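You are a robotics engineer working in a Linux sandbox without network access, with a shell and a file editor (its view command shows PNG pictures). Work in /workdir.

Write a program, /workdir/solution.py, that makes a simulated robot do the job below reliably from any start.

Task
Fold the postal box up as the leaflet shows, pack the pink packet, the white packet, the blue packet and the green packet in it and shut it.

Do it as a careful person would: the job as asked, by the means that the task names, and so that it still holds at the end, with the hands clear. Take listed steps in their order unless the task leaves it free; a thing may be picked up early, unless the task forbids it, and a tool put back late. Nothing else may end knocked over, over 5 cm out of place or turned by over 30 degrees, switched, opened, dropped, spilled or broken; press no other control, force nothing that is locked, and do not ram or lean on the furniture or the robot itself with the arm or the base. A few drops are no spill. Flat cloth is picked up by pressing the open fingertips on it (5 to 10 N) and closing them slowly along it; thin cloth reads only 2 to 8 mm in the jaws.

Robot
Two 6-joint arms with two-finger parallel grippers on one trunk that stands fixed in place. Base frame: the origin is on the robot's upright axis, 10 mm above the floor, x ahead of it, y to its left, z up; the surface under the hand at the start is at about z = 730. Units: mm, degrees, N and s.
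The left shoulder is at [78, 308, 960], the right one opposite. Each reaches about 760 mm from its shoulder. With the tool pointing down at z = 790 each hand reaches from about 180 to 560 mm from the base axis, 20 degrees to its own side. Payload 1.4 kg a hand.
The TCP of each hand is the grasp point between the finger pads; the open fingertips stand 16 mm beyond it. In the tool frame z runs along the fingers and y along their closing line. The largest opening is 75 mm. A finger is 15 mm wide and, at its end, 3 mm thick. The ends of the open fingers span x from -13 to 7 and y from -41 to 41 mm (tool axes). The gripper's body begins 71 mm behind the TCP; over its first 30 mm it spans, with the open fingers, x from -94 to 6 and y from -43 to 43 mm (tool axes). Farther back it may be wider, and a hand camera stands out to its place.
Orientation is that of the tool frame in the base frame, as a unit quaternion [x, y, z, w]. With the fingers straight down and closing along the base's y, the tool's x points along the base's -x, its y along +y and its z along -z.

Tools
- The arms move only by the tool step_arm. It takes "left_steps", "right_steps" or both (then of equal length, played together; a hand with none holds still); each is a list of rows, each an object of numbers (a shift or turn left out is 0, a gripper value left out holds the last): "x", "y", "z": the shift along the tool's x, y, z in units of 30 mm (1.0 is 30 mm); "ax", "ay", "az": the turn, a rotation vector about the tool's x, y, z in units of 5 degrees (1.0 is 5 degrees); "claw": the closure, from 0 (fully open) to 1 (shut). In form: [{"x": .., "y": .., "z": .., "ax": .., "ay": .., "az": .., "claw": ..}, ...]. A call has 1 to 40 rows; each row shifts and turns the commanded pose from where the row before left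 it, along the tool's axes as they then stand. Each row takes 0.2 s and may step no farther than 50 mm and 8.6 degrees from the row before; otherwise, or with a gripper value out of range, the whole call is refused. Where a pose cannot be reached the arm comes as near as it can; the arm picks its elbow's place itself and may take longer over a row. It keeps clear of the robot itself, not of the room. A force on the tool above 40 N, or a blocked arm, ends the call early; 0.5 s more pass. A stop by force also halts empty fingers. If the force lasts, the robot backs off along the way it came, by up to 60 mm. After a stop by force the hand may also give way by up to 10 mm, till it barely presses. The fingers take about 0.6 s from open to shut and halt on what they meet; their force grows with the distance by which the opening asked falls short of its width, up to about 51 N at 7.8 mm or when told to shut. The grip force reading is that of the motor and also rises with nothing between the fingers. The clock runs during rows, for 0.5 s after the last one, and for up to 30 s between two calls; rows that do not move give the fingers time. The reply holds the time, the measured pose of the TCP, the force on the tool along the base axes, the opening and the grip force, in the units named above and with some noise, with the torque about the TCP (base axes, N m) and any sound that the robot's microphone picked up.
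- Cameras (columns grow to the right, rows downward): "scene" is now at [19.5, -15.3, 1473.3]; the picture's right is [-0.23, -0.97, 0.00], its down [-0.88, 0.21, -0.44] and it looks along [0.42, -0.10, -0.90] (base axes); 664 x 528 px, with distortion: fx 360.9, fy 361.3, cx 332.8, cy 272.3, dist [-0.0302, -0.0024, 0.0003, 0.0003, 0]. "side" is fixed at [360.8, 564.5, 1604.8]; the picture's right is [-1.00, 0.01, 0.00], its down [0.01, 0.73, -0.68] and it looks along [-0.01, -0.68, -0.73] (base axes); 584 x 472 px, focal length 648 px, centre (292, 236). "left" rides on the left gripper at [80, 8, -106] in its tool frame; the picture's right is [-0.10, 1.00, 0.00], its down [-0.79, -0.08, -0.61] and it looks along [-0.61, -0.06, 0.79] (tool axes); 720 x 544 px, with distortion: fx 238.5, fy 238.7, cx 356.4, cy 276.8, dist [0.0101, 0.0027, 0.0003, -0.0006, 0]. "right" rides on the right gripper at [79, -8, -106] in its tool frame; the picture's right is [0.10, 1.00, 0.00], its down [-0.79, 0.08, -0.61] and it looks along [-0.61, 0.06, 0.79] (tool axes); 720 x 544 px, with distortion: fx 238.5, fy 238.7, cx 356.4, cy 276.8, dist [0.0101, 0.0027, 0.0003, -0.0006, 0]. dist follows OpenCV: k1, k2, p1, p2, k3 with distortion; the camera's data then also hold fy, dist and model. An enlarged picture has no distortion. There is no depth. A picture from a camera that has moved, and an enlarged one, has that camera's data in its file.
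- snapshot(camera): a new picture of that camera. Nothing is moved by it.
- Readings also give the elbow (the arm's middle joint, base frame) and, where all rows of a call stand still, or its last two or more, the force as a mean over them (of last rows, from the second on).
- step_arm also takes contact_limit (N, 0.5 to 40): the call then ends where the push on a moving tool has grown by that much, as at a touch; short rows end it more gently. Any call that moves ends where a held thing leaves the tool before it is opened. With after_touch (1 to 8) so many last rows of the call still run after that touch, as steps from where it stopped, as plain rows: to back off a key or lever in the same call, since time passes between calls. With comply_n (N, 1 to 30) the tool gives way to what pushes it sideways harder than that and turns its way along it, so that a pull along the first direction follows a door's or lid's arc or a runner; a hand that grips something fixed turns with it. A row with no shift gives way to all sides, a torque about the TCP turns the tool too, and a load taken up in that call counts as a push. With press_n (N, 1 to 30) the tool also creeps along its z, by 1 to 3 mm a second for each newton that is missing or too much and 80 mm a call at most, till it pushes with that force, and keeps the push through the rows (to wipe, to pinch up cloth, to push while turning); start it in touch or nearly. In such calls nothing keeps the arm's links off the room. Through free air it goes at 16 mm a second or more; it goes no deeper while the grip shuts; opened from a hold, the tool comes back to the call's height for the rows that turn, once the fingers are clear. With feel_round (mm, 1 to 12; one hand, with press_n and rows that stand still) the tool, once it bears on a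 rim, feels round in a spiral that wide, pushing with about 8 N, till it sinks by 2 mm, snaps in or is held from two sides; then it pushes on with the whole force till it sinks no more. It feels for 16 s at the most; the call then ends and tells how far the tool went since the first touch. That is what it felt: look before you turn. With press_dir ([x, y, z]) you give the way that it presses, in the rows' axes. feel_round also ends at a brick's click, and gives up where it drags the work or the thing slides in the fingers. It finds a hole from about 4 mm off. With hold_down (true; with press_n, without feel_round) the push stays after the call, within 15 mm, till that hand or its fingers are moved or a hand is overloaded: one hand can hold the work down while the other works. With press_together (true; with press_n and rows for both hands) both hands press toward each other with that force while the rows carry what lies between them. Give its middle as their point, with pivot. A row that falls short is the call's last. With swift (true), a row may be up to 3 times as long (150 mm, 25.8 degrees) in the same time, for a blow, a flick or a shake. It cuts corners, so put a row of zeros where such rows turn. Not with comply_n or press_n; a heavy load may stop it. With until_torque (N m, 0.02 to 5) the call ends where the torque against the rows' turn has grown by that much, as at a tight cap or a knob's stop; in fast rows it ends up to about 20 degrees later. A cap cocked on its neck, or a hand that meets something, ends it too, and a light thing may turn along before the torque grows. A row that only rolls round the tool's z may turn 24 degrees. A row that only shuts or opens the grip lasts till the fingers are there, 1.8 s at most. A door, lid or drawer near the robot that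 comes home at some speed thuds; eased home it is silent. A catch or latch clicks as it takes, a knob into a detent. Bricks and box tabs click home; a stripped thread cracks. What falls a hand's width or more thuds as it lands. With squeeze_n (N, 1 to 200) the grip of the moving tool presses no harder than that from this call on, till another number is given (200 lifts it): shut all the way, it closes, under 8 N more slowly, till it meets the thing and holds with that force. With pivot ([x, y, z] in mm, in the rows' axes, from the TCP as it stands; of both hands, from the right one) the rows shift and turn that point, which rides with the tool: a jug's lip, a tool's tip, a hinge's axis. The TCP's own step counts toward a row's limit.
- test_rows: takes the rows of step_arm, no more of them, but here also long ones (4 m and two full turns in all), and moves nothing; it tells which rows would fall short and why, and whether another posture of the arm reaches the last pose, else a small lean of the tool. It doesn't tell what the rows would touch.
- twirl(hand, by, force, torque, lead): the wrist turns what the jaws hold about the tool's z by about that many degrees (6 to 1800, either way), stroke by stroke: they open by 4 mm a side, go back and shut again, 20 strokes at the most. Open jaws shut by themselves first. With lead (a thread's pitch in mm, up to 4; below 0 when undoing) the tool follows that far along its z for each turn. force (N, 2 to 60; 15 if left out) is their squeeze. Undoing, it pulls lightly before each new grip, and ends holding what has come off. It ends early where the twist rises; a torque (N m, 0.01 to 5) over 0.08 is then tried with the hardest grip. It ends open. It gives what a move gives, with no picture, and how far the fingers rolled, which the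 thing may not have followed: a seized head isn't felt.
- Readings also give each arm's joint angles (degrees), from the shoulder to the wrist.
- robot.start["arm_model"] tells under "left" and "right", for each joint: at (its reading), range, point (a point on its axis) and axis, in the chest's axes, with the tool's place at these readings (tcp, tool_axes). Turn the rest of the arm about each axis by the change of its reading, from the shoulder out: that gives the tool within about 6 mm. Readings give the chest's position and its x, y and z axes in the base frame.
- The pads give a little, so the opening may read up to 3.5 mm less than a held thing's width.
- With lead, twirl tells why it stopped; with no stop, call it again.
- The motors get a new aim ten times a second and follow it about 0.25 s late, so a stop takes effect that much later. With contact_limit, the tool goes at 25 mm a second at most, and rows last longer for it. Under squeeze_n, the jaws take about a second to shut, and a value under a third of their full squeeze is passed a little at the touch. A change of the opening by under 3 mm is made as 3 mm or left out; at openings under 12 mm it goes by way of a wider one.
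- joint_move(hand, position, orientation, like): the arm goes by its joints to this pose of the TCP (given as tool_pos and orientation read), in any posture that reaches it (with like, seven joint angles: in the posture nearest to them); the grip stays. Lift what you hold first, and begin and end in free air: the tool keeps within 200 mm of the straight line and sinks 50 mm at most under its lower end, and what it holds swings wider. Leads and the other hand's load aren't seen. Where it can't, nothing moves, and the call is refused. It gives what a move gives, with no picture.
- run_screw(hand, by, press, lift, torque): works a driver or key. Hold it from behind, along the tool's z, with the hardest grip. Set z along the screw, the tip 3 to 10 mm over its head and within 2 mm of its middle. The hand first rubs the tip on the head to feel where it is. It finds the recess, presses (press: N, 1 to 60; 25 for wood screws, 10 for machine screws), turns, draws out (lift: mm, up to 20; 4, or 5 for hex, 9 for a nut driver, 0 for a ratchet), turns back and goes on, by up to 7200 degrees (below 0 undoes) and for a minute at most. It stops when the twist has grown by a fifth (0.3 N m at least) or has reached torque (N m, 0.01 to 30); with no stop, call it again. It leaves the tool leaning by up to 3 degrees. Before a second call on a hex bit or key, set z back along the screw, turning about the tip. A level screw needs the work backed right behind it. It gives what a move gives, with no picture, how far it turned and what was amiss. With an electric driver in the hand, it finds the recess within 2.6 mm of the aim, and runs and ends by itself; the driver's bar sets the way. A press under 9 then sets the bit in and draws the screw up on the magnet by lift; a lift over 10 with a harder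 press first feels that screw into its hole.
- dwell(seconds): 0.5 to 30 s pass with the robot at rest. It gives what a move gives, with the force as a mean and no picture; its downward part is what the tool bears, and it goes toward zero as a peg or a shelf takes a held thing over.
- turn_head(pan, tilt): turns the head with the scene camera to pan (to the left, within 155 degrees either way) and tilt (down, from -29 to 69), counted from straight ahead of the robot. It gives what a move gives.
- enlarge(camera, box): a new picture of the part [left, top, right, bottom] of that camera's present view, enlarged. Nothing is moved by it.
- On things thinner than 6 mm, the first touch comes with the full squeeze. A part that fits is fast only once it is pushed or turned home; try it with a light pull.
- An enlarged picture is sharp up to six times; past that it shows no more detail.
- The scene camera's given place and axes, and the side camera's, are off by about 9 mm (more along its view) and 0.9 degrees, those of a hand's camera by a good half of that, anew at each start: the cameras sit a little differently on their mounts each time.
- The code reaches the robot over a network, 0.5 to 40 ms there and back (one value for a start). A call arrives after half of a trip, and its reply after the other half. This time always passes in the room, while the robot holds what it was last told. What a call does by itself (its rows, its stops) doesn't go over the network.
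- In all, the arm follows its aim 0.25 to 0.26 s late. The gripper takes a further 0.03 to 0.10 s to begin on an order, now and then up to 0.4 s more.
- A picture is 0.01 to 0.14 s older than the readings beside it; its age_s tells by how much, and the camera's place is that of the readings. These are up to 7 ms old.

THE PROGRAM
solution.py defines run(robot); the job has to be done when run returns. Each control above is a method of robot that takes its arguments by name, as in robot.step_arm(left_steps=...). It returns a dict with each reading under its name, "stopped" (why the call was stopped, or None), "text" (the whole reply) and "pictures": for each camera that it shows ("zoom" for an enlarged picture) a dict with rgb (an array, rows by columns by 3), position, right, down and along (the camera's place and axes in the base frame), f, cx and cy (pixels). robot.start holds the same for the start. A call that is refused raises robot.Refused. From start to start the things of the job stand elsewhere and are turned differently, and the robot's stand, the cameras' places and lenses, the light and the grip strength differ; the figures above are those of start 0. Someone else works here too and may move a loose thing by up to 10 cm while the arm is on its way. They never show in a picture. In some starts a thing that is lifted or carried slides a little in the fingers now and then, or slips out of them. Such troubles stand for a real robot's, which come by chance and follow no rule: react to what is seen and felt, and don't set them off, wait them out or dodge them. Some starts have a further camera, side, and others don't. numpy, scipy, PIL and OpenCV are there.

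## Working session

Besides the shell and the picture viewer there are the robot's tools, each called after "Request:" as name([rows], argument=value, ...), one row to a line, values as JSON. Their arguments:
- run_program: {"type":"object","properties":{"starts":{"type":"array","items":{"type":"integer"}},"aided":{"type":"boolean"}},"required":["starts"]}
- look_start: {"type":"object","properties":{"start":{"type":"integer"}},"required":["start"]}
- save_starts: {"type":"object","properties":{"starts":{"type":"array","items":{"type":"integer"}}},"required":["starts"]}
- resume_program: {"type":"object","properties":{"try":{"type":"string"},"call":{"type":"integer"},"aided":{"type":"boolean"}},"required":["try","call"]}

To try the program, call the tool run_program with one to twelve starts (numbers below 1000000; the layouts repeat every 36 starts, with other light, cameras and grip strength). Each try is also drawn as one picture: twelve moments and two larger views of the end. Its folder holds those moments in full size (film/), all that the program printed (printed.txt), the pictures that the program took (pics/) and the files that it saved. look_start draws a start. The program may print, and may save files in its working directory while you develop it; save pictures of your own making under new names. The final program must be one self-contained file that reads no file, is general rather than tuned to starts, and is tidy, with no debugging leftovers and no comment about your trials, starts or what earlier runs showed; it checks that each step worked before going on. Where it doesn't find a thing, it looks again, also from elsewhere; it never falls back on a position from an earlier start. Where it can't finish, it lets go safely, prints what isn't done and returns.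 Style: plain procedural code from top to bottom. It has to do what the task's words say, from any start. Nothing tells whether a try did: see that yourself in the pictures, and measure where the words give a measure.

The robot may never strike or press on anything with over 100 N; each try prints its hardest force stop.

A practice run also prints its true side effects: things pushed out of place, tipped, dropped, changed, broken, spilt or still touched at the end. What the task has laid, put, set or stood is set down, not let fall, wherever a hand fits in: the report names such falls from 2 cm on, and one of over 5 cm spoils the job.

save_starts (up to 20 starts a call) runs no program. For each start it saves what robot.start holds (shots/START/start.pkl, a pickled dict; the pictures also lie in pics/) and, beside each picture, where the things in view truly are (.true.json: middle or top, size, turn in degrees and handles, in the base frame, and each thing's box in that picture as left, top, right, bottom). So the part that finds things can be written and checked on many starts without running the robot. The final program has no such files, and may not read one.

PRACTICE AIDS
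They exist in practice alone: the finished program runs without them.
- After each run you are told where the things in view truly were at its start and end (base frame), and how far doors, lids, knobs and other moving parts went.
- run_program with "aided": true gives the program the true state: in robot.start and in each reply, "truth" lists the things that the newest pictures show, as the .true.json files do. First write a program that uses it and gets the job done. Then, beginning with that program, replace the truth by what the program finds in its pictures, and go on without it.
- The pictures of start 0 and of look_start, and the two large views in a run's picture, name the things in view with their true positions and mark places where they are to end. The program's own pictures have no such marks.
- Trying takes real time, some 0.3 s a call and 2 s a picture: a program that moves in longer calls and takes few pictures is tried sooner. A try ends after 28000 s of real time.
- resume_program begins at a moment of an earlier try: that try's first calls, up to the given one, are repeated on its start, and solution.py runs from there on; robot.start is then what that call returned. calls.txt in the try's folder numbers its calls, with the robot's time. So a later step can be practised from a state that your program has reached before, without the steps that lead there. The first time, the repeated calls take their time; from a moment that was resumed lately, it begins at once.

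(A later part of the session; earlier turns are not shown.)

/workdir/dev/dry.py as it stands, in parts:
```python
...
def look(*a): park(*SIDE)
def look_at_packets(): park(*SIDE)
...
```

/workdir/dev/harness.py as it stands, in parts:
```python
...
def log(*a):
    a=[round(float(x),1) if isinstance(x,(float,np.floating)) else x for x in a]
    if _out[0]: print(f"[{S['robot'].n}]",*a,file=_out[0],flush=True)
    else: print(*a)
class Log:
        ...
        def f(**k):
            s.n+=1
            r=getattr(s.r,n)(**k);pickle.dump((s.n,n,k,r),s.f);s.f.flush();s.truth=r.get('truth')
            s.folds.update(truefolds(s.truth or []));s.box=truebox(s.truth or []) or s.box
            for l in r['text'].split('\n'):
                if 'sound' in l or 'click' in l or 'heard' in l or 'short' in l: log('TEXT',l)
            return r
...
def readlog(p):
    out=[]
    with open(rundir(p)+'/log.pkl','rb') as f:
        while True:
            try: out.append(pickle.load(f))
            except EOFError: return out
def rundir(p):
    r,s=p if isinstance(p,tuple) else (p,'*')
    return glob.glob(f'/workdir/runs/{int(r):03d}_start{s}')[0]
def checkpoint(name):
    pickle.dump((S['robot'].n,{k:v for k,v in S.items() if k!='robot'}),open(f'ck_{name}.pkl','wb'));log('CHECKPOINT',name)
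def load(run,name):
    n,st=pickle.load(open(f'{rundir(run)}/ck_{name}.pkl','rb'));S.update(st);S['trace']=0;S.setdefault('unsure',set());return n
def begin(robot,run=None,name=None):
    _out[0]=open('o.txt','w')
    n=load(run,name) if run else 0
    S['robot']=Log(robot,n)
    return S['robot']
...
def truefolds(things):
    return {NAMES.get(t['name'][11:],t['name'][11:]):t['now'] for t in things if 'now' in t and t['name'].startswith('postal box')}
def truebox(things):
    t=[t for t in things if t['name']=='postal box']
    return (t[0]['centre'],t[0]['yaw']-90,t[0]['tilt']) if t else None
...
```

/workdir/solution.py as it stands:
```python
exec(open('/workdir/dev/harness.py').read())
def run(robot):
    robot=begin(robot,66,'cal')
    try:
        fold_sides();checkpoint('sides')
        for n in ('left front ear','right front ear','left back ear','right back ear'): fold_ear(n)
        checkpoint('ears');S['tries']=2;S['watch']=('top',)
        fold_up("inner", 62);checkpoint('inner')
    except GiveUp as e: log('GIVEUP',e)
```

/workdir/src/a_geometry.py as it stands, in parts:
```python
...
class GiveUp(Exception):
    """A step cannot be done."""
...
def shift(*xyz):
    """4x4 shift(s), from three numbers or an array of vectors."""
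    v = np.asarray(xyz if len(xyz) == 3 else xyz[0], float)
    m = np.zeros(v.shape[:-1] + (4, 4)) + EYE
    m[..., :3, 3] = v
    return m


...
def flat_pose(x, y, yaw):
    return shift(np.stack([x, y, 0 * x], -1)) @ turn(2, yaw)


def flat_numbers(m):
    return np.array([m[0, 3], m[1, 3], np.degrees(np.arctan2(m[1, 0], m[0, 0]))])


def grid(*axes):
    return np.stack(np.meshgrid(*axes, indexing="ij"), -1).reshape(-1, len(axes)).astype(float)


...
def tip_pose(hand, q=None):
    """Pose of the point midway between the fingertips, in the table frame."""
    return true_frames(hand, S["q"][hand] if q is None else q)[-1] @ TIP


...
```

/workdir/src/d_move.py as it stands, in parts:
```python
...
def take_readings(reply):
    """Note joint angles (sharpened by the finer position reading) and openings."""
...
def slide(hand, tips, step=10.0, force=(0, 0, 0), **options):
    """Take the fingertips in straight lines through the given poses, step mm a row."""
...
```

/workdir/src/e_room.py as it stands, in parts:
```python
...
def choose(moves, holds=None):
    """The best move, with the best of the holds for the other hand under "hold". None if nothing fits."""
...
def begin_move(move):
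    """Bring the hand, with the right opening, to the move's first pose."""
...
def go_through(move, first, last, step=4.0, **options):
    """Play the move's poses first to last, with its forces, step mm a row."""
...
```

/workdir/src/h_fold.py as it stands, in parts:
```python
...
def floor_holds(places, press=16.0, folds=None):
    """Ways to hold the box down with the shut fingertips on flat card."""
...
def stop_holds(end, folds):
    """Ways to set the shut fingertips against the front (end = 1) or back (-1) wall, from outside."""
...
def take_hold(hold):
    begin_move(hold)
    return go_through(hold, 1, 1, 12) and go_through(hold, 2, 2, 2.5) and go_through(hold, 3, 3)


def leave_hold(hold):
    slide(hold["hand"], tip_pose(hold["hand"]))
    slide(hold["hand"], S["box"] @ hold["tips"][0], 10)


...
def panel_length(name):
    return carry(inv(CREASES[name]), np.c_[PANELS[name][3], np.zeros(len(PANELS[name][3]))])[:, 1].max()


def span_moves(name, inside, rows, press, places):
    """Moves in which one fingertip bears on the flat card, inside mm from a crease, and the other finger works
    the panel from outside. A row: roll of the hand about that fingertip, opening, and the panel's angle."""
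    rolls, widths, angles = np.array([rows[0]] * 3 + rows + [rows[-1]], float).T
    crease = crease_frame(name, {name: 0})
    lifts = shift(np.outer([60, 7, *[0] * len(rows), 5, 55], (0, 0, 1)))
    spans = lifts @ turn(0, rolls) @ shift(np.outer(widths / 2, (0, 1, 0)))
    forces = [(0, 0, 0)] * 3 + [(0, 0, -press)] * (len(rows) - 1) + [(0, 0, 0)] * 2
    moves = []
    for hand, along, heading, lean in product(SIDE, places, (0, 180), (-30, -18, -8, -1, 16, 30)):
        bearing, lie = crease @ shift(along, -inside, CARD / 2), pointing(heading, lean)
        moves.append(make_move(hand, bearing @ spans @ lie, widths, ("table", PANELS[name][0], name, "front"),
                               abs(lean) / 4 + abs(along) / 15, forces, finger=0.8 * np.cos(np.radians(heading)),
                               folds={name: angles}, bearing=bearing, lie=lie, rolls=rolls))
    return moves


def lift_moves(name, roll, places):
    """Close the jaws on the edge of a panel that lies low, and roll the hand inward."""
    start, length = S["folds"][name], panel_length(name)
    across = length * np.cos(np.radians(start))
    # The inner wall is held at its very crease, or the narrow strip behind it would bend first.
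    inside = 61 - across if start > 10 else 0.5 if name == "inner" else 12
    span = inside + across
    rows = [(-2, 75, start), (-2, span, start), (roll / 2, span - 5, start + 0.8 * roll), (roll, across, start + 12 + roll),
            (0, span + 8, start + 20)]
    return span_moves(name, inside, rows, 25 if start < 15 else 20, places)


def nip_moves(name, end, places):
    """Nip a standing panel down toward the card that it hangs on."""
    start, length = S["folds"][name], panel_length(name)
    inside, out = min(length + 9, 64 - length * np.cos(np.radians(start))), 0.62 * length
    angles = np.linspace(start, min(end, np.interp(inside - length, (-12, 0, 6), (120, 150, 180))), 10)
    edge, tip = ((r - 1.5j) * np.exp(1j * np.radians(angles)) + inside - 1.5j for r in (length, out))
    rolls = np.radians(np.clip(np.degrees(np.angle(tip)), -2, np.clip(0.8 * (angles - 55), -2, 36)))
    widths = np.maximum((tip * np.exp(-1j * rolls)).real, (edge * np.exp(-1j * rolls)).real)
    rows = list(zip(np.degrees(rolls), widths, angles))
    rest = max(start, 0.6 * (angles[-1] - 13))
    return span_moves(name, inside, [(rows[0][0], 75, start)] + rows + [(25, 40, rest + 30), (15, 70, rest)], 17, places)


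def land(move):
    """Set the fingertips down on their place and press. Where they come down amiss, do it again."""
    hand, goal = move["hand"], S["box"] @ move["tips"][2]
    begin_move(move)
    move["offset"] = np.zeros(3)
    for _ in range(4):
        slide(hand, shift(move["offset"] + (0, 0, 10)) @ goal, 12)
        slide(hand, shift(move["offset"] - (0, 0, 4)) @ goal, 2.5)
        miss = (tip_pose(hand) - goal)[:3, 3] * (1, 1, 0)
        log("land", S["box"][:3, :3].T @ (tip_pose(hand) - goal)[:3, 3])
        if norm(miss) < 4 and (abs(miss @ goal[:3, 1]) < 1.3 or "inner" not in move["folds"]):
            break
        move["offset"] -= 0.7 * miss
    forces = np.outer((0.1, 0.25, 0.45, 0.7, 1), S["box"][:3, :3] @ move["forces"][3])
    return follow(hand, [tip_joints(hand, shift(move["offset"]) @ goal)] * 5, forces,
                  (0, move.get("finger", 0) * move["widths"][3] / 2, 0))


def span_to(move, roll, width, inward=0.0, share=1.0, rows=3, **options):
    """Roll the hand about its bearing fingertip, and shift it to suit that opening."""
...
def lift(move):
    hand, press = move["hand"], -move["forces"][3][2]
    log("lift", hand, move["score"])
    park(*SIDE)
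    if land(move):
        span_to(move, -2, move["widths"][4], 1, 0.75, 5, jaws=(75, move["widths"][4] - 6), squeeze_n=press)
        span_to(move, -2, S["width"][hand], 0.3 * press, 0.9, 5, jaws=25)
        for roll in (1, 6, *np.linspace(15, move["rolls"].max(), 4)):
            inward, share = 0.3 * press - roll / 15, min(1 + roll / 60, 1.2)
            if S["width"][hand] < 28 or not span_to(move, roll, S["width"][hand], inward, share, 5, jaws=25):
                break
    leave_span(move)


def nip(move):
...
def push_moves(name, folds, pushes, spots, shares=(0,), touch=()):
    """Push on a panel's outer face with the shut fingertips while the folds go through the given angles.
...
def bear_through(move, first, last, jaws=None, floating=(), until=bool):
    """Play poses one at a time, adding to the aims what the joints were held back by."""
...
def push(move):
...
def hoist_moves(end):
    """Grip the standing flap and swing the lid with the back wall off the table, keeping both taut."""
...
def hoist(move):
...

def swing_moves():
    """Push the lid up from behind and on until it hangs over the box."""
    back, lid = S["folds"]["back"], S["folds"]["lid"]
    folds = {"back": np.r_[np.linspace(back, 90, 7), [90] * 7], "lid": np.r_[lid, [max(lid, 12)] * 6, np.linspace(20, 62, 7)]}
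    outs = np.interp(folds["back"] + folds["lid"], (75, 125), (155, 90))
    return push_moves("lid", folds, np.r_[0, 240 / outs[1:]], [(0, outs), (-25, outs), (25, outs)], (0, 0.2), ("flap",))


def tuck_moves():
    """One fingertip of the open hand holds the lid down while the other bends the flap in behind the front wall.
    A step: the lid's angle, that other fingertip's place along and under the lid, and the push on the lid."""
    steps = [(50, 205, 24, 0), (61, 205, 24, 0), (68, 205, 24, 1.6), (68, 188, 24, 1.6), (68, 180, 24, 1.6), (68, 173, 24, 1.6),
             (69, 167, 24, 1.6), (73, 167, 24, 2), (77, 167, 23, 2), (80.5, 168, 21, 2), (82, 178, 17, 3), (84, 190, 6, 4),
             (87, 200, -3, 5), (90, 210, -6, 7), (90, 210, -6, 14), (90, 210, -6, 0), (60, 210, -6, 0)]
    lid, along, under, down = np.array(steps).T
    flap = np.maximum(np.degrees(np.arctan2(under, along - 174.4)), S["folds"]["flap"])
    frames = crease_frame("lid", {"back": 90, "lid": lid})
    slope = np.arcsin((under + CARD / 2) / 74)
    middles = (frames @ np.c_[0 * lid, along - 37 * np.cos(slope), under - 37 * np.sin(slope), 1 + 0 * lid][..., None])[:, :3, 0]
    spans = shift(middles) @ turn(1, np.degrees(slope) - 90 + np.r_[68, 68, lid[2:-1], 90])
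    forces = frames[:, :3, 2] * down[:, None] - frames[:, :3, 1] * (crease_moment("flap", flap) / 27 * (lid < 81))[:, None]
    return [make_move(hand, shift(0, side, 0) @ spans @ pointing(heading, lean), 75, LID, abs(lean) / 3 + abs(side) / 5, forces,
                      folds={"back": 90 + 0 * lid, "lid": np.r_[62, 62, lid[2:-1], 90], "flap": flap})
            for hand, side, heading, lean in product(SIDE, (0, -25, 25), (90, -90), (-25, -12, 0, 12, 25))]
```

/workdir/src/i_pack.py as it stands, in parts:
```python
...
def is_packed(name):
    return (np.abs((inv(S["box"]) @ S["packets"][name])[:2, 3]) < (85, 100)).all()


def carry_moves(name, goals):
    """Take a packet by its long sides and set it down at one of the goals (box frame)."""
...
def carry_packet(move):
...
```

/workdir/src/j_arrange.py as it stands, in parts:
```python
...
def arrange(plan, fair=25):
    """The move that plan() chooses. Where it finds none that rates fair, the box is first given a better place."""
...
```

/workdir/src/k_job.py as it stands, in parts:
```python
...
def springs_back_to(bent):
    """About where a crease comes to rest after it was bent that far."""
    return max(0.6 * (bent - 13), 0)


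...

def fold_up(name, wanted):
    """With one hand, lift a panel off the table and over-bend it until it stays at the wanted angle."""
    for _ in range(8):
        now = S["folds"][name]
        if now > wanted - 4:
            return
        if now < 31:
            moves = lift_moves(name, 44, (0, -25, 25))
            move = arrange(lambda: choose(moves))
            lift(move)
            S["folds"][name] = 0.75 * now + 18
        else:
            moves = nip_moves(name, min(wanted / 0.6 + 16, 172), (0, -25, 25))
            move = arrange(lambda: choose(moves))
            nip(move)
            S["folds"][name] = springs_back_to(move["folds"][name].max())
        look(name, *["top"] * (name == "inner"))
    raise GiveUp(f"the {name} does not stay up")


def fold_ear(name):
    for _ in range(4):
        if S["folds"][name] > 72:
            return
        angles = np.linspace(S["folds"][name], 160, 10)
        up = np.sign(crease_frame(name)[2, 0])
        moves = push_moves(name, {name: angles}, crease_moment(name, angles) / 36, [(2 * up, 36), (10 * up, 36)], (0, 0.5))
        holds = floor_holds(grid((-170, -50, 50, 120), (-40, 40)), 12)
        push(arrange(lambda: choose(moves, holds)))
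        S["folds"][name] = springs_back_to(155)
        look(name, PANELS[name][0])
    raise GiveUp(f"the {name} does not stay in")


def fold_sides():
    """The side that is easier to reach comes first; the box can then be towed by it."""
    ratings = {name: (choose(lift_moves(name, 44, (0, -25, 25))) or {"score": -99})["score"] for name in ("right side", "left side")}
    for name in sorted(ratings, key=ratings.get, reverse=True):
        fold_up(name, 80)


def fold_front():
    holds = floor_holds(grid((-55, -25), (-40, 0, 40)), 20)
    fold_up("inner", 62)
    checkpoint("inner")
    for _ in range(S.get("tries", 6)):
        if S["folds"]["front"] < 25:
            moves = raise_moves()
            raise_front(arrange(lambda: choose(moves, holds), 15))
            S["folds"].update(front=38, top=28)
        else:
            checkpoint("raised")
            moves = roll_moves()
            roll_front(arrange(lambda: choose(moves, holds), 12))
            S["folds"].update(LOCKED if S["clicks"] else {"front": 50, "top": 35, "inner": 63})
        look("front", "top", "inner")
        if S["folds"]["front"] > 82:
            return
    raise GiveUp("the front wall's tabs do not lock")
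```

```bash
cd /workdir; grep land runs/067_start25/o.txt | tr '\n' ' '; cat > dev/t1.py <<'E'
exec(open('/workdir/dev/harness.py').read())
load((66,25),'cal')
L=readlog((67,25))
looks=[];f=open(rundir((67,25))+'/looks.pkl','rb')
while 1:
    try: looks.append(pickle.load(f))
    except EOFError: break
for n,c,kw,r in L:
    for l in looks:
        if l['n']==n: S['box']=l['truebox']
    if 193<n<241 and c=='step_arm' or 78<n<94:
        take_readings(r);T=inv(S['box'])@tip_pose('right');f=truefolds(r['truth']);b=truebox(r['truth'])
        w=S['width']['right']
        print(n,(T@[0,w/2,0,1])[:3],(T@[0,-w/2,0,1])[:3],'z',T[:3,2],'w',w,r['right_finger_force'],f.get('right side' if n>100 else 'left side'),flat_numbers(inv(S['box'])@S['T']@flat_pose(*b[0][:2],b[1])))
E
python3 dev/t1.py
```

```text
[81] land [-0.7  1.   1.6] [99] land [1.4 0.5 1.8] [117] land [1.3 2.5 1.5] [137] land [1.1 0.6 1.7] [157] land [-1.1  3.6  1.3] [177] land [-2.5  1.9  1.5] [197] land [3.5 0.9 2. ] [211] land [0.7 2.1 1.4] [227] land [2.4 1.1 1.9] [245] land [1.5 0.8 1.6] [263] land [1.2 2.4 1.5] [275] land [2.5 1.3 1.4] [295] land [0.2 0.5 1.7] [315] land [0.5 2.  1.9] 79 [-20.2 -94.2  64.8] [ -20.1 -169.2   62.4] z [ 0.1  0.  -1. ] w 75.0 0.0 0.0 [0. 0. 0.]
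80 [-19.4 -94.   13.1] [ -19.4 -169.    10.2] z [ 0.1  0.  -1. ] w 75.0 0.2 0.0 [0. 0. 0.]
81 [-19.7 -93.6   5.7] [ -19.9 -168.5    2.6] z [ 0.1  0.  -1. ] w 74.9 0.0 0.0 [0. 0. 0.]
82 [-22.4 -92.5   0.8] [ -22.5 -167.5   -1.8] z [ 0.1  0.  -1. ] w 75.0 0.1 0.0 [0. 0. 0.]
83 [-22.1 -96.5   1.2] [ -22.3 -152.8   -0.8] z [ 0.1  0.  -1. ] w 56.3 11.1 0.9 [ 0.1 -2.2  0. ]
84 [-22.7 -96.7   0.7] [ -22.8 -146.6   -1.2] z [ 0.1  0.  -1. ] w 49.9 16.2 1.7 [0. 0. 1.]
85 [ -22.5 -101.     1. ] [ -22.8 -144.7    2.3] z [ 0.1 -0.  -1. ] w 43.7 27.0 5.6 [-0.1  2.2  1. ]
86 [-22.9 -99.6   1. ] [ -23.  -143.     6.1] z [ 0.1 -0.1 -1. ] w 43.7 27.1 10.6 [-0.1  2.2  1. ]
87 [-23.4 -98.3   1.3] [ -23.4 -140.3   13. ] z [ 0.1 -0.3 -1. ] w 43.6 26.0 19.4 [-0.1  2.2  1. ]
88 [-23.4 -97.4   1. ] [ -23.4 -137.    19.2] z [ 0.1 -0.4 -0.9] w 43.6 26.1 28.6 [-0.1  2.2  0. ]
89 [-23.2 -97.    1.1] [ -23.2 -132.4   24.6] z [ 0.1 -0.5 -0.8] w 42.5 24.7 37.6 [0.3 3.6 1. ]
90 [-22.9 -96.6   0.1] [ -22.7 -127.1   29.4] z [ 0.1 -0.7 -0.7] w 42.2 25.9 47.7 [0.3 3.6 0. ]
91 [ -20.8 -102.9    1.5] [ -19.3 -170.4    4.4] z [ 0.1 -0.  -1. ] w 67.6 0.2 19.0 [0.3 3.6 0. ]
92 [ -18.6 -104.1    9.2] [ -17.2 -172.    12. ] z [ 0.1 -0.  -1. ] w 67.9 0.1 19.0 [0.3 3.6 0. ]
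93 [-19.9 -93.9  55.3] [ -20.  -161.8   55. ] z [ 0.1  0.  -1. ] w 67.9 0.1 19.0 [0.3 3.6 0. ]
194 [-467.5 -115.4  311.5] [-540.4  -97.8  311.3] z [-0.1 -0.2 -1. ] w 75.0 0.0 None [0. 0. 0.]
195 [ 36.6 169.4  59.9] [35.3 94.4 62.5] z [ 0.1 -0.  -1. ] w 75.0 0.2 0.0 [0. 0. 0.]
196 [ 34.3 170.4  10.2] [33.6 95.5 12.6] z [ 0.1 -0.  -1. ] w 75.0 0.0 0.0 [0. 0. 0.]
197 [ 36.1 170.    3.2] [35.4 95.   5.8] z [ 0.1 -0.  -1. ] w 75.0 0.2 0.0 [0. 0. 0.]
198 [ 32.7 172.2  -0.8] [32.2 97.2  1.2] z [ 0.1 -0.  -1. ] w 75.0 0.1 0.0 [0. 0. 0.]
199 [ 33.9 156.3  -0.3] [33.7 99.6  1.7] z [ 0.1 -0.  -1. ] w 56.7 17.0 0.1 [0.8 2.7 0. ]
200 [ 34.1 148.7   0.4] [ 33.9 104.2   1.8] z [ 0.1 -0.  -1. ] w 44.5 22.9 0.7 [0. 0. 0.]
201 [ 33.5 136.6   2.3] [32.9 96.4  1.7] z [ 0.1  0.  -1. ] w 40.2 26.5 2.6 [ -1.5 -12.1  -1. ]
202 [ 34.3 121.2   4.3] [33.9 97.2  2.1] z [ 0.1  0.1 -1. ] w 24.1 0.0 -0.0 [ -2.  -11.2  -1. ]
203 [ 32.6 169.9   3.4] [ 31.9 102.2   1. ] z [ 0.1  0.  -1. ] w 67.7 0.2 -0.0 [ -2.4 -12.6  -1. ]
204 [ 40.9 167.1  12.1] [39.9 99.2 10.6] z [ 0.2  0.  -1. ] w 67.9 0.0 -0.0 [ -2.4 -12.6  -1. ]
205 [ 34.8 164.1  56.8] [33.9 96.2 56.5] z [ 0.1  0.  -1. ] w 67.9 0.0 -0.0 [ -2.4 -12.6  -1. ]
206 [-473.7 -113.5  308.4] [-539.6  -97.3  308.8] z [-0.1 -0.2 -1. ] w 67.9 0.1 None [ -2.4 -12.6  -1. ]
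208 [-467.  -109.5  308.2] [-540.   -93.2  308.6] z [-0.1 -0.2 -1. ] w 74.8 0.1 None [-0.  0.  0.]
209 [ 10.3 171.3  61. ] [ 9.2 96.6 63.8] z [ 0. -0. -1.] w 74.8 0.0 -0.0 [-0.  0.  0.]
210 [  5.7 171.5   9.5] [ 4.7 96.7 11.8] z [ 0. -0. -1.] w 74.8 0.2 -0.0 [-0.  0.  0.]
211 [  4.7 171.1   1.9] [ 3.8 96.3  4.4] z [ 0. -0. -1.] w 74.8 0.0 0.0 [-0.  0.  0.]
212 [  4.1 172.3  -0.2] [ 3.2 97.5  1.7] z [ 0. -0. -1.] w 74.9 0.2 0.0 [-0.  0.  0.]
213 [  3.5 156.4  -0.6] [  2.9 100.2   1.7] z [ 0. -0. -1.] w 56.2 8.7 0.2 [0.8 2.7 0. ]
214 [  3.6 152.5  -0.8] [ 2.9 96.9  1.9] z [ 0. -0. -1.] w 55.6 25.3 0.2 [0.8 2.7 0. ]
215 [  3.8 152.5   2.9] [ 3.3 97.   2.2] z [ 0.  0. -1.] w 55.5 24.1 4.5 [0.8 2.7 0. ]
216 [  3.6 151.3   7.2] [ 3.1 96.4  1.7] z [ 0.   0.1 -1. ] w 55.2 23.4 10.6 [0.8 2.7 0. ]
217 [  4.6 130.3  10.1] [ 4.1 99.8  2.1] z [ 0.   0.3 -1. ] w 31.5 0.1 3.8 [ 0.5 -0.9  0. ]
218 [  4.2 121.9  11.9] [ 4.  98.3  1.3] z [ 0.   0.4 -0.9] w 25.9 0.0 3.8 [ 0.5 -0.9  0. ]
219 [  4.5 173.4   4.8] [  3.2 105.8   1.8] z [ 0.  0. -1.] w 67.7 0.1 3.8 [ 0.5 -0.9  0. ]
220 [ 14.6 172.6  15.9] [ 12.8 104.8  13.3] z [ 0.  0. -1.] w 67.9 0.0 3.8 [ 0.5 -0.9  0. ]
221 [  5.9 163.4  54.7] [ 4.9 95.5 54.4] z [ 0.  0. -1.] w 67.9 0.0 3.8 [ 0.5 -0.9  0. ]
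222 [-467.4 -110.   312.1] [-533.6  -95.   312.4] z [-0.1 -0.2 -1. ] w 67.9 0.0 None [ 0.5 -0.9  0. ]
224 [-464.9 -109.   311.6] [-538.   -92.8  311.7] z [-0.  -0.2 -1. ] w 74.9 0.1 None [0. 0. 0.]
225 [ 12.5 171.6  57. ] [11.6 96.8 59.7] z [ 0. -0. -1.] w 74.9 0.0 3.8 [0. 0. 0.]
226 [  4.6 170.    6.9] [ 3.7 95.1  9.5] z [ 0. -0. -1.] w 74.9 0.0 3.8 [0. 0. 0.]
227 [  6.4 170.3   2.3] [ 5.4 95.5  4.9] z [ 0. -0. -1.] w 74.8 0.0 3.8 [0. 0. 0.]
228 [  5.3 172.1  -0.9] [ 4.4 97.1  1.2] z [ 0. -0. -1.] w 75.0 0.7 3.8 [0. 0. 0.]
229 [  5.5 156.3  -0.8] [ 5.  99.7  1.5] z [ 0. -0. -1.] w 56.7 13.4 3.8 [0.8 2.7 0. ]
230 [  5.1 152.9  -1. ] [ 4.5 96.3  1.7] z [ 0. -0. -1.] w 56.6 20.9 4.1 [0.8 2.7 0. ]
231 [  5.6 151.1   2.6] [ 5.2 97.8  2. ] z [ 0.  0. -1.] w 53.3 25.7 7.9 [0.4 1.4 0. ]
232 [  5.8 146.2   6.5] [  5.6 101.6   1.6] z [ 0.   0.1 -1. ] w 44.9 26.4 9.6 [ 0.1 -2.2  0. ]
233 [  6.1 143.3  13.1] [ 5.9 99.9  1.5] z [ 0.   0.3 -1. ] w 44.9 26.0 18.5 [ 0.6 -3.1  0. ]
234 [  6.2 139.5  19.9] [ 6.1 99.   1.4] z [ 0.   0.4 -0.9] w 44.6 25.1 28.1 [ 0.6 -3.1  0. ]
235 [  6.3 134.9  25.6] [ 6.4 98.   0.8] z [ 0.   0.6 -0.8] w 44.5 24.2 37.7 [ 0.6 -3.1  0. ]
236 [  6.  129.6  30.8] [ 6.2 97.3  0.4] z [ 0.   0.7 -0.7] w 44.3 23.1 47.1 [ 0.6 -3.1  0. ]
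237 [  6.4 173.6   4.3] [  5.1 106.4   1.6] z [ 0.  0. -1.] w 67.2 0.0 15.9 [ 0.6 -3.1  0. ]
238 [ 10.9 172.8  10.2] [  9.2 105.6   8.1] z [ 0.  0. -1.] w 67.3 0.1 15.8 [ 0.6 -3.1  0. ]
239 [  6.9 163.4  53.3] [ 6.1 96.2 53. ] z [ 0.  0. -1.] w 67.3 0.0 15.8 [ 0.6 -3.1  0. ]
240 [-470.  -108.5  312.1] [-535.6  -93.5  312.2] z [-0.1 -0.2 -1. ] w 67.3 0.0 None [ 0.6 -3.1  0. ]
```

```bash
cd /workdir; cat runs/061_start25/solution.py; echo ------; cat runs/063_start25/solution.py; echo -----; cat runs/039_start25/solution.py; cut -c1-130 runs/063_start25/o.txt | tail -42
```

```text
exec(open('/workdir/dev/harness.py').read())
def run(robot):
    robot=begin(robot,54,'flat');robot.n=785
    for n in ('right wing','left wing'):
        for k in range(5):
            if S['folds'][n]>33:
                m=choose(nip_moves(n,172,(0,-25,25)));nip(m)
            else:
                for roll in (44,36,28):
                    m=choose(lift_moves(n,roll,(0,-25)))
                    if m: break
                S['trace']=1;S['watch']=();lift(m);S['trace']=0
            S['folds'][n]=.6*(max(m['folds'][n])-13)
            seeall()
            if S['folds'][n]>85: break
            if k==1 and S['folds'][n]<8: return
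    towto(415,40,70)
    n='right back ear';a=np.linspace(S['folds'][n],160,10)
    log(push(push_moves(n,{n:a},crease_moment(n,a)/36,[(0,36)],(0,.5)),floor_holds([(x,y) for x in (-200,-150,0,40) for y in (-50,0,30)],12)));S['folds'][n]=84
    park(*SIDE);seeall();checkpoint('ears')
    H=floor_holds([(x,y) for x in (0,30) for y in (-30,0,30)],14)
    m=choose(hoist_moves(42),H);log(m['hand'],m['name'],m['score'])
    hoist(m);S['folds']['back']=13;park(*SIDE);seeall();seeback()
    f={'back':np.r_[np.linspace(S['folds']['back'],90,8),90],'lid':np.r_[S['folds']['lid'],[8]*7,15]}
    H=floor_holds([(x,y) for x in (20,45) for y in (-30,0,30)],14,{'back':90,'lid':18})
    log(push(push_moves('lid',f,np.r_[0,[1.5]*8],[(0,155),(-40,155),(40,155)],(0,.3),('flap',)),H))
    park(*SIDE);seeall();S['folds']['back']=27;seeback()
    checkpoint('up')
    slots=list(SLOTS)
    for n in PACKETS:
        m=choose(carry_moves(n,slots))
        log(n,m and (m['hand'],m['score'],m['cost']))
        if m:
            carry_packet(m);slots=[s for s in slots if s is not m['goal']]
    park(*SIDE);see();checkpoint('packed')
    S['trace']=1;S['watch']=()
    m=choose(swing_moves(),stop_holds(1,{'back':90,'lid':62}));a=m['hand'];b=OTHER[a];log(a,m['score'],m['tips'][2][:3,2],m['tips'][-3][:3,2])
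    take_hold(m['hold']);begin_move(m);go_through(m,1,1,10);ok=bear_through(m,2,15)
    S['folds'].update(back=90,lid=62);sidez(90,(0,0,60));S['m']=m;checkpoint('swung')
    if not ok: return
    leave_hold(m.pop('hold'));see()
    t=choose([k for k in tuck_moves() if k['hand']==b]);log(t['score'])
    begin_move(t);bear_through(t,1,2)
    go_through(m,16,17,8)
    k=choose([k for k in stop_holds(-1,{'back':90,'lid':70}) if k['hand']==a]);log(k['score'])
    take_hold(k);t['hold']=k;S['t']=t;checkpoint('backed')
    ok=bear_through(t,3,14);sidez(70,(0,0,40));checkpoint('pressed')
    go_through(t,15,16,5);see();leave_hold(k);see();park(*SIDE);robot.dwell(seconds=20);see();sidez(70,(0,0,40))
------
exec(open('/workdir/dev/harness.py').read())
def run(robot):
    robot=begin(robot,61,'swung');m=S['m'];a=m['hand'];b=OTHER[a];S['trace']=1
    leave_hold(m.pop('hold'));see()
    t=choose([k for k in tuck_moves() if k['hand']==b]);log(t['score'])
    begin_move(t);bear_through(t,1,2)
    go_through(m,16,17,8)
    k=choose([k for k in stop_holds(-1,{'back':90,'lid':70}) if k['hand']==a]);log(k['score'])
    take_hold(k);t['hold']=k;S['t']=t;checkpoint('backed')
    ok=bear_through(t,3,14);sidez(70,(0,0,40));checkpoint('pressed')
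    go_through(t,15,16,5);see();leave_hold(k);see();park(*SIDE);robot.dwell(seconds=20);see();sidez(70,(0,0,40))
-----
exec(open('/workdir/dev/harness.py').read())
def run(robot):
    robot=begin(robot,38,'hooked')
    move=S['move'];hand, last = move["hand"], len(move["tips"]) - 3
    bear_through(move,12,last,floating=range(12,30))
    slide(hand,tip_pose(hand));see()
    S['folds'].update(front=90,top=72,inner=108)
    set_jaws(hand,16);slide(hand,at((88,45,12),pointing(90,5)),4)
    set_jaws(hand,0,squeeze_n=15);st(hand);see()
    leave_hold(move['hold']);park('right')
    slide(hand,at((88,95,12),pointing(90,5)),4);see()
    checkpoint('pinched')
    y=here(hand)[1]-4
    for lean,f in ((15,0),(20,0),(23,0),(24,5),(24,10),(25,15),(25,20),(26,25),(26,30),(26,35),(26,40)):
        q=tip_joints(hand,at((88,y,12),pointing(90,lean)))
        ok=follow(hand,np.linspace(S['want'][hand],q,4)[1:],(0,0,-f),(-92,0,-85));log(q);st(hand,f);tell()
        if not ok: break
    sidez(100,(100,0,30))
    slide(hand,at((88,y,12),pointing(90,15)),4);tell()
    set_jaws(hand,32,squeeze_n=200);tell()
    slide(hand,at((88,y,112),pointing(90,0)),8)
    see();park('left','right');sidez(80,(100,0,30))
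    checkpoint('front')
[1060]  ([414.0, 43.0, 736.0], 72.0, 0) front 90 top 77 inner 102 back 90 lid 63 flap 57 RBE 90 RW 91 LBE 90 LW 89
[1060] 56.0
[1063] 1 back 90/90 lid 62/63 flap 57/57  | err 1 1 -1 | F -0 -0 -3 w 74 0 | box 1 0 -0 0
[1064] 2 back 90/90 lid 68/68 flap 57/57  | err 1 2 -2 | F 0 -0 -4 w 74 0 | box 1 0 -0 0
[1065] 2 back 90/90 lid 68/68 flap 57/57  | err 0 2 -2 | F -0 -0 2 w 74 0 | box 1 0 -0 0
[1066] 59.2
[1070] CHECKPOINT backed
[1071] 3 back 90/90 lid 68/69 flap 60/57  | err 1 0 -1 | F -0 -0 -2 w 74 0 | box 1 0 -0 0
[1073] 4 back 90/89 lid 68/69 flap 77/75  | err -1 1 -2 | F -3 0 -3 w 74 1 | box 1 0 -0 0
[1075] 5 back 90/86 lid 68/73 flap 93/90  | err -4 1 -2 | F -4 -0 -3 w 75 1 | box 1 0 -0 0
[1077] 6 back 90/85 lid 69/76 flap 107/106  | err -5 1 -4 | F -6 0 -4 w 75 3 | box 1 0 -0 0
[1078] 7 back 90/86 lid 73/78 flap 107/107  | err -6 1 -0 | F -5 0 -0 w 75 2 | box 1 0 -0 0
[1079] 8 back 90/86 lid 77/81 flap 108/107  | err -5 2 -0 | F -5 0 -2 w 75 2 | box 1 0 -0 0
[1080] 9 back 90/86 lid 80/83 flap 107/105  | err -4 1 1 | F -4 -0 -3 w 75 2 | box 1 1 -0 0
[1082] 10 back 90/88 lid 82/86 flap 78/92  | err 17 1 -1 | F 2 0 0 w 74 1 | box 16 1 -0 0
[1084] 11 back 90/87 lid 84/87 flap 57/90  | err 4 1 -1 | F 1 0 -2 w 74 1 | box 16 1 -0 0
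[1086] 12 back 90/87 lid 87/90 flap 57/89  | err -5 0 -2 | F 2 0 -2 w 74 0 | box 17 0 -0 0
[1088] 13 back 90/90 lid 90/92 flap 57/88  | err -1 1 -3 | F 2 0 -2 w 74 0 | box 25 2 -0 0
[1090] 14 back 90/90 lid 90/93 flap 57/88  | err 1 2 -5 | F 2 1 -4 w 74 1 | box 25 2 -0 0
[1091] 14 back 90/90 lid 90/93 flap 57/88  | err -0 2 -4 | F 2 1 -3 w 74 0 | box 25 2 -0 0
[1092] CHECKPOINT pressed
[1094]  ([420.0, 67.0, 736.0], 72.0, 0) front 90 top 77 inner 102 back 88 lid 95 flap 85 RBE 90 RW 90 LBE 90 LW 89
[1097]  ([420.0, 67.0, 736.0], 72.0, 0) front 90 top 77 inner 102 back 88 lid 95 flap 85 RBE 90 RW 90 LBE 90 LW 89
[1101]  ([420.0, 67.0, 736.0], 72.0, 0) 
```

View /workdir/start0/pics/000_scene.png

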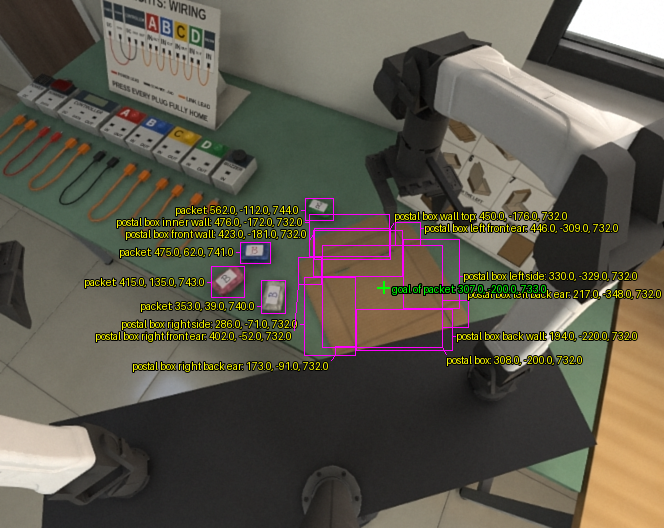

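```bash
cd /workdir; python3 - <<'E'
p='src/h_fold.py';s=open(p).read()
def rep(a,b):
    global s
    assert s.count(a)==1,a
    s=s.replace(a,b)
rep('''    lifts = shift(np.outer([60, 7, *[0] * len(rows), 5, 55], (0, 0, 1)))
''','''    aside = max(inside + panel_length(name) * np.cos(np.radians(angles[0])) - 63, 0)
    lifts = shift([(0, aside, 60), (0, aside, 10), *[(0, 0, 0)] * len(rows), (0, aside, 5), (0, aside, 55)])
''')
rep('''def lift_moves(name, roll, places):
    """Close the jaws on the edge of a panel that lies low, and roll the hand inward."""''','''def lift_moves(name, dip=-2.0, roll=44):
    """Close the jaws on the edge of a panel that lies low, the outer finger dipping to it, and roll the hand inward."""''')
rep('''    rows = [(-2, 75, start), (-2, span, start), (roll / 2, span - 5, start + 0.8 * roll), (roll, across, start + 12 + roll),
            (0, span + 8, start + 20)]
    return span_moves(name, inside, rows, 25 if start < 15 else 20, places)''','''    rows = [(dip, 75, start), (dip, span, start), (roll / 2, span - 5, start + 0.8 * roll), (roll, across, start + 12 + roll),
            (0, span + 8, start + 20)]
    return span_moves(name, inside, rows, 25 if start < 15 else 20)''')
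rep("def span_moves(name, inside, rows, press, places):","def span_moves(name, inside, rows, press):")
rep("product(SIDE, places, (0, 180), (-30,","product(SIDE, (0, -25, 25), (0, 180), (-30,")
rep("def nip_moves(name, end, places):","def nip_moves(name, end):")
rep("min(length + 9, 64 - length","min(length + 9, 72 - length")
rep("(15, 70, rest)], 17, places)","(15, 72, rest)], 17)")
rep('''        slide(hand, shift(move["offset"] + (0, 0, 10)) @ goal, 12)
        slide(hand, shift(move["offset"] - (0, 0, 4)) @ goal, 2.5)''','''        slide(hand, shift(move["offset"]) @ S["box"] @ move["tips"][1], 12)
        slide(hand, shift(move["offset"] + [(0, 0, 7), (0, 0, -4)]) @ goal, 2.5)''')
rep('''    hand, press = move["hand"], -move["forces"][3][2]
''','''    hand, press, dip = move["hand"], -move["forces"][3][2], move["rolls"][0]
''')
rep('span_to(move, -2, move["widths"][4], 1','span_to(move, dip, move["widths"][4], 1')
rep('span_to(move, -2, S["width"][hand], 0.3','span_to(move, dip, S["width"][hand], 0.3')
rep('''(87, 200, -3, 5), (90, 210, -6, 7), (90, 210, -6, 14), (90, 210, -6, 0), (60, 210, -6, 0)]''','''(86, 200, -3, 4), (88.5, 210, -6, 4), (89, 210, -6, 4), (89, 210, -6, 0), (60, 210, -6, 0)]''')
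rep('''def swing_moves():''','''def back_moves():
    """Push the lid from behind until the back wall stands upright."""
    back, lid = S["folds"]["back"], S["folds"]["lid"]
    folds = {"back": np.r_[np.linspace(back, 90, 8), 90], "lid": np.r_[lid, [8] * 7, 15]}
    return push_moves("lid", folds, np.r_[0, [1.5] * 8], [(0, 155), (-40, 155), (40, 155)], (0, 0.3), ("flap",))


def swing_moves():''')
s+='''

def of_hand(hand, moves):
    return [move for move in moves if move["hand"] == hand]


def plan_shutting(swings, tucks):
    """The swing for one hand, and with it the tuck for the other, each with the spare hand as a backstop."""
    folds, plans = dict(S["folds"]), []
    for hand in SIDE:
        S["folds"].update(back=90, lid=62)
        tuck = choose(of_hand(OTHER[hand], tucks[0]), tucks[1])
        S["folds"].update(folds)
        swing = tuck and choose(of_hand(hand, swings[0]), swings[1])
        if swing:
            plans.append({**swing, "tuck": tuck, "score": min(swing["score"], tuck["score"])})
    return max(plans, key=lambda plan: plan["score"], default=None)


def shut(swing):
    tuck, stop = swing["tuck"], swing["tuck"]["hold"]
    log("shut", swing["hand"], swing["score"])
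    take_hold(swing["hold"])
    begin_move(swing)
    swung = go_through(swing, 1, 1, 10) and bear_through(swing, 2, 15)
    leave_hold(swing["hold"])
    if swung:
        S["folds"].update(back=90, lid=62)
        begin_move(tuck)
        bear_through({**tuck, "hold": None}, 1, 2)
    go_through(swing, 16, 17, 8)
    if swung:
        take_hold(stop)
        if bear_through(tuck, 3, 9):
            stop["lead"] *= 0.3
            bear_through(tuck, 10, 14)
        go_through(tuck, 15, 16, 5)
        S["folds"].update(lid=90, flap=88)
        leave_hold(stop)
'''
open(p,'w').write(s)
p='src/k_job.py';s=open(p).read()
a=s.index("def fold_up");b=s.index("def fold_ear")
s=s[:a]+'''def fold_up(name, least, wanted):
    """With one hand, lift a panel off the table and over-bend it until it stays at about the wanted angle."""
    misses = 0
    while (now := S["folds"][name]) < least:
        if now < 29:
            moves = lift_moves(name, (-2, -1.2, -2.8)[misses % 3])
            lift(arrange(lambda: choose(moves)))
            S["folds"][name] = 0.75 * now + 18
        else:
            moves = nip_moves(name, min(wanted / 0.6 + 18 + 6 * misses, 175))
            nip(move := arrange(lambda: choose(moves)))
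            S["folds"][name] = max(springs_back_to(move["folds"][name].max() - 8), now)
        look(name, *["top"] * (name == "inner"))
        misses += S["folds"][name] < now + 5
        if misses > 8:
            raise GiveUp(f"the {name} does not stay up")


'''+s[b:]
rep("lift_moves(name, 44, (0, -25, 25))","lift_moves(name)")
rep("fold_up(name, 80)","fold_up(name, 78, 85)")
rep('fold_up("inner", 62)','fold_up("inner", 56, 63)')
s+='''

def fold_lid_parts():
    """The wings and the flap are creased while the lid still lies flat, where it can be pressed on."""
    fold_up("flap", 50, 58)
    for name in ("right wing", "left wing"):
        fold_up(name, 86, 95)


def fold_back():
    holds = floor_holds(grid((0, 20, 45), (-30, 0, 30)), 14, {"back": 90, "lid": 18})
    for _ in range(6):
        for name in ("left back ear", "right back ear"):
            fold_ear(name)
        if S["folds"]["back"] > 20:
            return
        if S["folds"]["back"] < 9:
            moves = hoist_moves(42)
            hoist(arrange(lambda: choose(moves, holds), 15))
            S["folds"]["back"] = 13
        else:
            moves = back_moves()
            push(arrange(lambda: choose(moves, holds), 0))
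            S["folds"]["back"] = 27
        look("back", "lid")
    raise GiveUp("the back wall does not come up")


def pack(name):
    for _ in range(6):
        look_at_packets()
        if is_packed(name):
            return
        taken = [(inv(S["box"]) @ pose)[:3, 3] for pose in S["packets"].values()]
        slots = [slot for slot in SLOTS if norm(taken - slot[:3, 3], axis=1).min() > 45]
        carry_packet(arrange(lambda: choose(carry_moves(name, slots)), 10))
    raise GiveUp(f"the {name} packet is not in the box")


def shut_lid():
    for _ in range(S.get("tries", 4)):
        swings = swing_moves(), stop_holds(1, {"back": 90, "lid": 62})
        tucks = tuck_moves(), stop_holds(-1, {"back": 90, "lid": 70})
        shut(arrange(lambda: plan_shutting(swings, tucks), 5))
        look("back", "lid", "flap")
        if S["folds"]["back"] + S["folds"]["lid"] > 174:
            return
    raise GiveUp("the lid does not stay shut")
'''
open(p,'w').write(s)
E
cat > solution.py <<'E'
exec(open('/workdir/dev/harness.py').read())
def run(robot):
    robot=begin(robot,66,'cal')
    try:
        fold_sides();checkpoint('sides')
        for n in ('left front ear','right front ear','left back ear','right back ear'): fold_ear(n)
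        checkpoint('ears');S['tries']=2;S['watch']=('top',)
        fold_up("inner", 56,63);checkpoint('inner')
    except GiveUp as e: log('GIVEUP',e)
E
python3 dev/dry.py 1200
```

```text
[77] lift right 56.3
[81] land [-0.1  0.1 -4. ]
[88] lift right 56.3
[92] land [-0.1  0.1 -4. ]
[99] nip right 56.3
[103] land [-0.1  0.1 -4. ]
[118] nip right 58.1
[122] land [-0.1  0.1 -4. ]
[137] nip left 59.8
[141] land [ 0.   0.1 -4. ]
[156] lift right 39.8
[160] land [-0.1  0.  -4. ]
[167] lift right 45.5
[171] land [-0.1  0.  -4. ]
[178] nip right 58.1
[182] land [-0.1  0.  -4. ]
[197] nip right 58.1
[201] land [-0.1  0.  -4. ]
[216] nip right 59.8
[220] land [-0.1  0.  -4. ]
[235] CHECKPOINT sides
[235] push left 37.3
[259] push left 45.1
[283] push right 45.1
[307] place [410. 150.  78.] 30.0 36 overhang -10.0
[307] aside pink [570.7 337.7 179.2] ('left', array([550., 450.,  17.]), 47)
[317] aside white [510.9 259.3   0.8] ('left', array([620. , 390. ,   9.1]), 37)
[327] aside blue [580.1 164.6  24.1] ('left', array([620. , 180. , -12.1]), 20)
[337] tow [389.    3.1  61. ] ('left', array([410., 150.,  78.]), 60) []
[345] push right 43.5
[369] CHECKPOINT ears
[369] lift left 28.7
[373] land [-0.   0.1 -4. ]
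[380] lift left 51.9
[384] land [-0.   0.1 -4. ]
[391] nip left 54.9
[395] land [-0.   0.1 -4. ]
[410] CHECKPOINT inner
 dry time 47.5
```

Request:
resume_program(try="066_start25", call=77, aided=true)

```text
start 25: the program ran to its end; ended at 1184 s after 534 calls; force stops 2, the hardest at 40 N; side effects: none; picture: runs/068_start25/film.png
truly, at the start (base frame, mm): postal box middle [399.0, -1.0, 736.0], turned 151.0 degrees; packet middle [579.0, 335.0, 748.0], turned -2.0 degrees; postal box inside top [398.0, -2.0, 738.0], turned 151.0 degrees; packet middle [517.0, 255.0, 744.0], turned 3.0 degrees; packet middle [587.0, 162.0, 745.0], turned -153.0 degrees; packet middle [694.0, 255.0, 749.0], turned -61.0 degrees; postal box back wall middle [344.0, -103.0, 736.0], turned to -0.0 degrees (shut 90.0, open 0.0); postal box right back ear middle [229.0, -40.0, 736.0], turned to 0.0 degrees (shut 90.0, open 0.0); postal box lid middle [291.0, -200.0, 736.0], turned to 0.0 degrees (shut 90.0, open 0.0); postal box right side middle [284.0, 61.0, 736.0], turned to 0.0 degrees (shut 90.0, open 0.0); postal box right lid wing middle [183.0, -145.0, 736.0], turned to 0.0 degrees (shut 90.0, open 0.0); postal box left back ear middle [459.0, -164.0, 736.0], turned to 0.0 degrees (shut 90.0, open 0.0); postal box left side middle [514.0, -63.0, 736.0], turned to 0.0 degrees (shut 90.0, open 0.0); postal box right front ear middle [340.0, 165.0, 736.0], turned to -0.0 degrees (shut 90.0, open 0.0); postal box left lid wing middle [395.0, -260.0, 736.0], turned to 0.0 degrees (shut 90.0, open 0.0); postal box front wall middle [454.0, 101.0, 736.0], turned to -0.0 degrees (shut 90.0, open 0.0)
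truly, at the end (base frame, mm): postal box middle [405.0, 37.0, 736.0], turned 125.0 degrees; packet middle [579.0, 335.0, 748.0], turned -2.0 degrees; postal box inside top [403.0, 36.0, 738.0], turned 125.0 degrees; packet middle [483.0, 356.0, 744.0], turned 10.0 degrees; packet middle [535.0, 438.0, 745.0], turned -161.0 degrees; packet middle [694.0, 255.0, 749.0], turned -61.0 degrees; plywood divider middle [93.0, -647.0, 793.0], turned -127.0 degrees; plywood divider middle [71.0, -677.0, 793.0], turned -127.0 degrees; plywood divider middle [48.0, -708.0, 793.0], turned -127.0 degrees; plywood divider middle [25.0, -738.0, 793.0], turned -127.0 degrees; divider holder middle [48.0, -708.0, 747.0], turned -127.0 degrees; postal box left lid wing middle [285.0, -193.0, 736.0], turned to 0.2 degrees (shut 90.0, open 0.0)
truly, parts that move: postal box back wall turns from 90 (shut) to 0 (open) degrees: -0 at the start, -0.7 to 11.2 on the way, -0 at the end; postal box right back ear turns from 90 (shut) to 0 (open) degrees: 0 at the start, -6.8 to 160.8 on the way, 85.3 at the end; postal box lid turns from 90 (shut) to 0 (open) degrees: 0 at the start, -0.1 to 0.5 on the way, 0 at the end; postal box right side turns from 90 (shut) to 0 (open) degrees: 0 at the start, 0 to 139 on the way, 64.5 at the end; postal box right lid wing turns from 90 (shut) to 0 (open) degrees: 0 at the start, 0 to 0.1 on the way, 0.1 at the end; postal box left back ear turns from 90 (shut) to 0 (open) degrees: 0 at the start, -7 to 155 on the way, 82.2 at the end; postal box left side turns from 90 (shut) to 0 (open) degrees: 0 at the start, 0 to 137.8 on the way, 80.4 at the end; postal box right front ear turns from 90 (shut) to 0 (open) degrees: -0 at the start, -6.7 to 153.8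 on the way, 80.7 at the end
```

```bash
cd /workdir; dev/o 170 | grep -v land
```

```text
/workdir/runs/068_start25
[77] lift right 56.3
[95] look [385.   5.  61.] err [ 0.   0.1 -0.9] 0.88 0.83 LS 19/19
[95] lift right 56.3
[109] STOPPED stopped in row 8 (right hand): the force on the tool passed its limit at 40 N 
[115] look [371.  12.  62.] err [-0.1 -0.5 -0. ] 0.84 0.81 LS 31/31
[115] nip right 58.0
[135] look [371.  12.  62.] err [ 0.  -0.4 -1. ] 0.85 0.81 LS 57/57
[135] nip right 58.1
[155] look [371.  12.  62.] err [ 0.2 -0.3 -1. ] 0.85 0.81 LS 73/73
[155] nip left 59.8
[175] look [365.  15.  63.] err [ 0.7 -0.2 -0.4] 0.84 0.78 LS 78/78
[175] nip left 59.8
[195] look [360.  17.  63.] err [ 0.   0.2 -0.8] 0.84 0.72 LS 80/80
[195] place [450. -10.  30.] 42.5 4 overhang -127.3
[196] aside white [510.6 259.2   1.8] ('left', array([480. , 360. ,   8.1]), 58)
[208] aside blue [580.2 164.6  24.6] ('left', array([530. , 440. ,  16.6]), 54)
[220] tow [359.8  17.2  63.2] ('right', array([450., -10.,  30.]), 57) []
[229] look [445.  -9.  31.] err [-0.1  0.  -0.9] 0.86 0.79 
[229] lift right 56.3
[240] STOPPED stopped in row 2 (right hand): the force on the tool passed its limit at 40 N 
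[247] look [456. -25.  31.] err [-0.9 -0.  -0.6] 0.85 0.71 RS 0/0
[247] lift right 56.3
[265] look [458. -28.  32.] err [-0.4 -0.8 -0.5] 0.84 0.69 RS 17/17
[265] lift right 56.3
[283] look [464. -38.  31.] err [-0.7 -0.5 -0.8] 0.83 0.66 RS 27/27
[283] lift right 56.3
[296] STOPPED stopped in row 5 (right hand): the held thing left the tool
[304] look [462. -41.  30.] err [-1.  -0.6 -0.2] 0.82 0.64 RS 54/54
[304] nip right 58.0
[324] look [463. -41.  30.] err [-0.9 -0.8 -0.1] 0.83 0.62 RS 70/70
[324] nip right 58.1
[346] look [463. -41.  30.] err [-0.9  1.  -0.6] 0.80 0.63 RS 78/78
[346] CHECKPOINT sides
[346] place [350.  30.  84.] 37.3 2 overhang -20.0
[347] tow [462.7 -41.5  30.4] ('right', array([350.,  30.,  84.]), 35) []
[356] look [351.  32.  83.] err [-0.1 -0.3 -0.6] 0.88 0.74 
[356] push left 44.6
[381] look [351.  32.  83.] err [-0.1 -0.3 -0.6] 0.90 0.74 LS 69/69 LFE 82/82
[381] push left 38.7
[404] look [351.  32.  83.] err [-0.2 -0.3 -0.6] 0.92 0.78 RS 69/69 RFE 82/82
[404] push right 39.8
[427] look [351.  32.  83.] err [-0.3 -0.3 -0.6] 0.93 0.80 LS 80/80 LBE 3/3
[427] push right 44.7
[450] look [351.  32.  83.] err [ 0.7 -0.3 -0.6] 0.93 0.78 LS 70/70 LBE 83/83
[450] place [510.  30.  42.] 32.4 36 overhang -161.2
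[451] tow [351.3  31.8  83.4] ('right', array([510.,  30.,  42.]), 23) []
[460] look [501.  29.  43.] err [-1.2 -0.9 -0.7] 0.94 0.93 
[460] push left 40.4
[484] look [501.  29.  43.] err [-1.1 -0.8 -0.7] 0.94 0.96 RS 64/64 RBE 86/86
[484] CHECKPOINT ears
[484] place [330.  30.  30.] 36.7 3 overhang -10.0
[485] tow [500.7  28.8  43.3] ('right', array([330.,  30.,  30.]), 31) []
[495] look [390.  36.  35.] err [ 0.2 -0.5 -0.5] 0.77 0.73 
[495] tow [390.5  35.8  35.5] ('right', array([330.,  30.,  30.]), 60) []
[503] look [391.  41.  36.] err [ 0.5 -0.  -0.3] 0.77 0.73 
[503] tow [391.3  41.4  35.7] ('right', array([330.,  30.,  30.]), 60) []
[511] look [393.  43.  35.] err [ 0.6 -0.3 -0.7] 0.77 0.73 
[511] tow [392.6  43.2  35.3] ('right', array([330.,  30.,  30.]), 60) []
[519] look [394.  42.  34.] err [-0.  -0.4 -0.7] 0.77 0.73 
[519] lift left 41.7
[537] look [395.  42.  34.] err [-0.2 -0.6 -0.7] 0.77 0.73 top -0/-0 inner 16/16
[537] lift left 51.9
[555] look [394.  41.  34.] err [ 0.6 -0.6 -0.6] 0.77 0.73 top -0/-0 inner 28/28
[555] lift left 52.7
[569] look [394.  41.  34.] err [-0.3 -0.4 -0.6] 0.77 0.73 top 1/1 inner 31/31
[569] nip left 56.3
[591] look [395.  41.  34.] err [ 0.6 -0.7 -0.6] 0.78 0.73 top 1/1 inner 56/56
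[591] nip left 38.2
[611] look [395.  41.  34.] err [-0.  -0.2 -0.7] 0.78 0.73 top 1/1 inner 63/63
[611] CHECKPOINT inner
```

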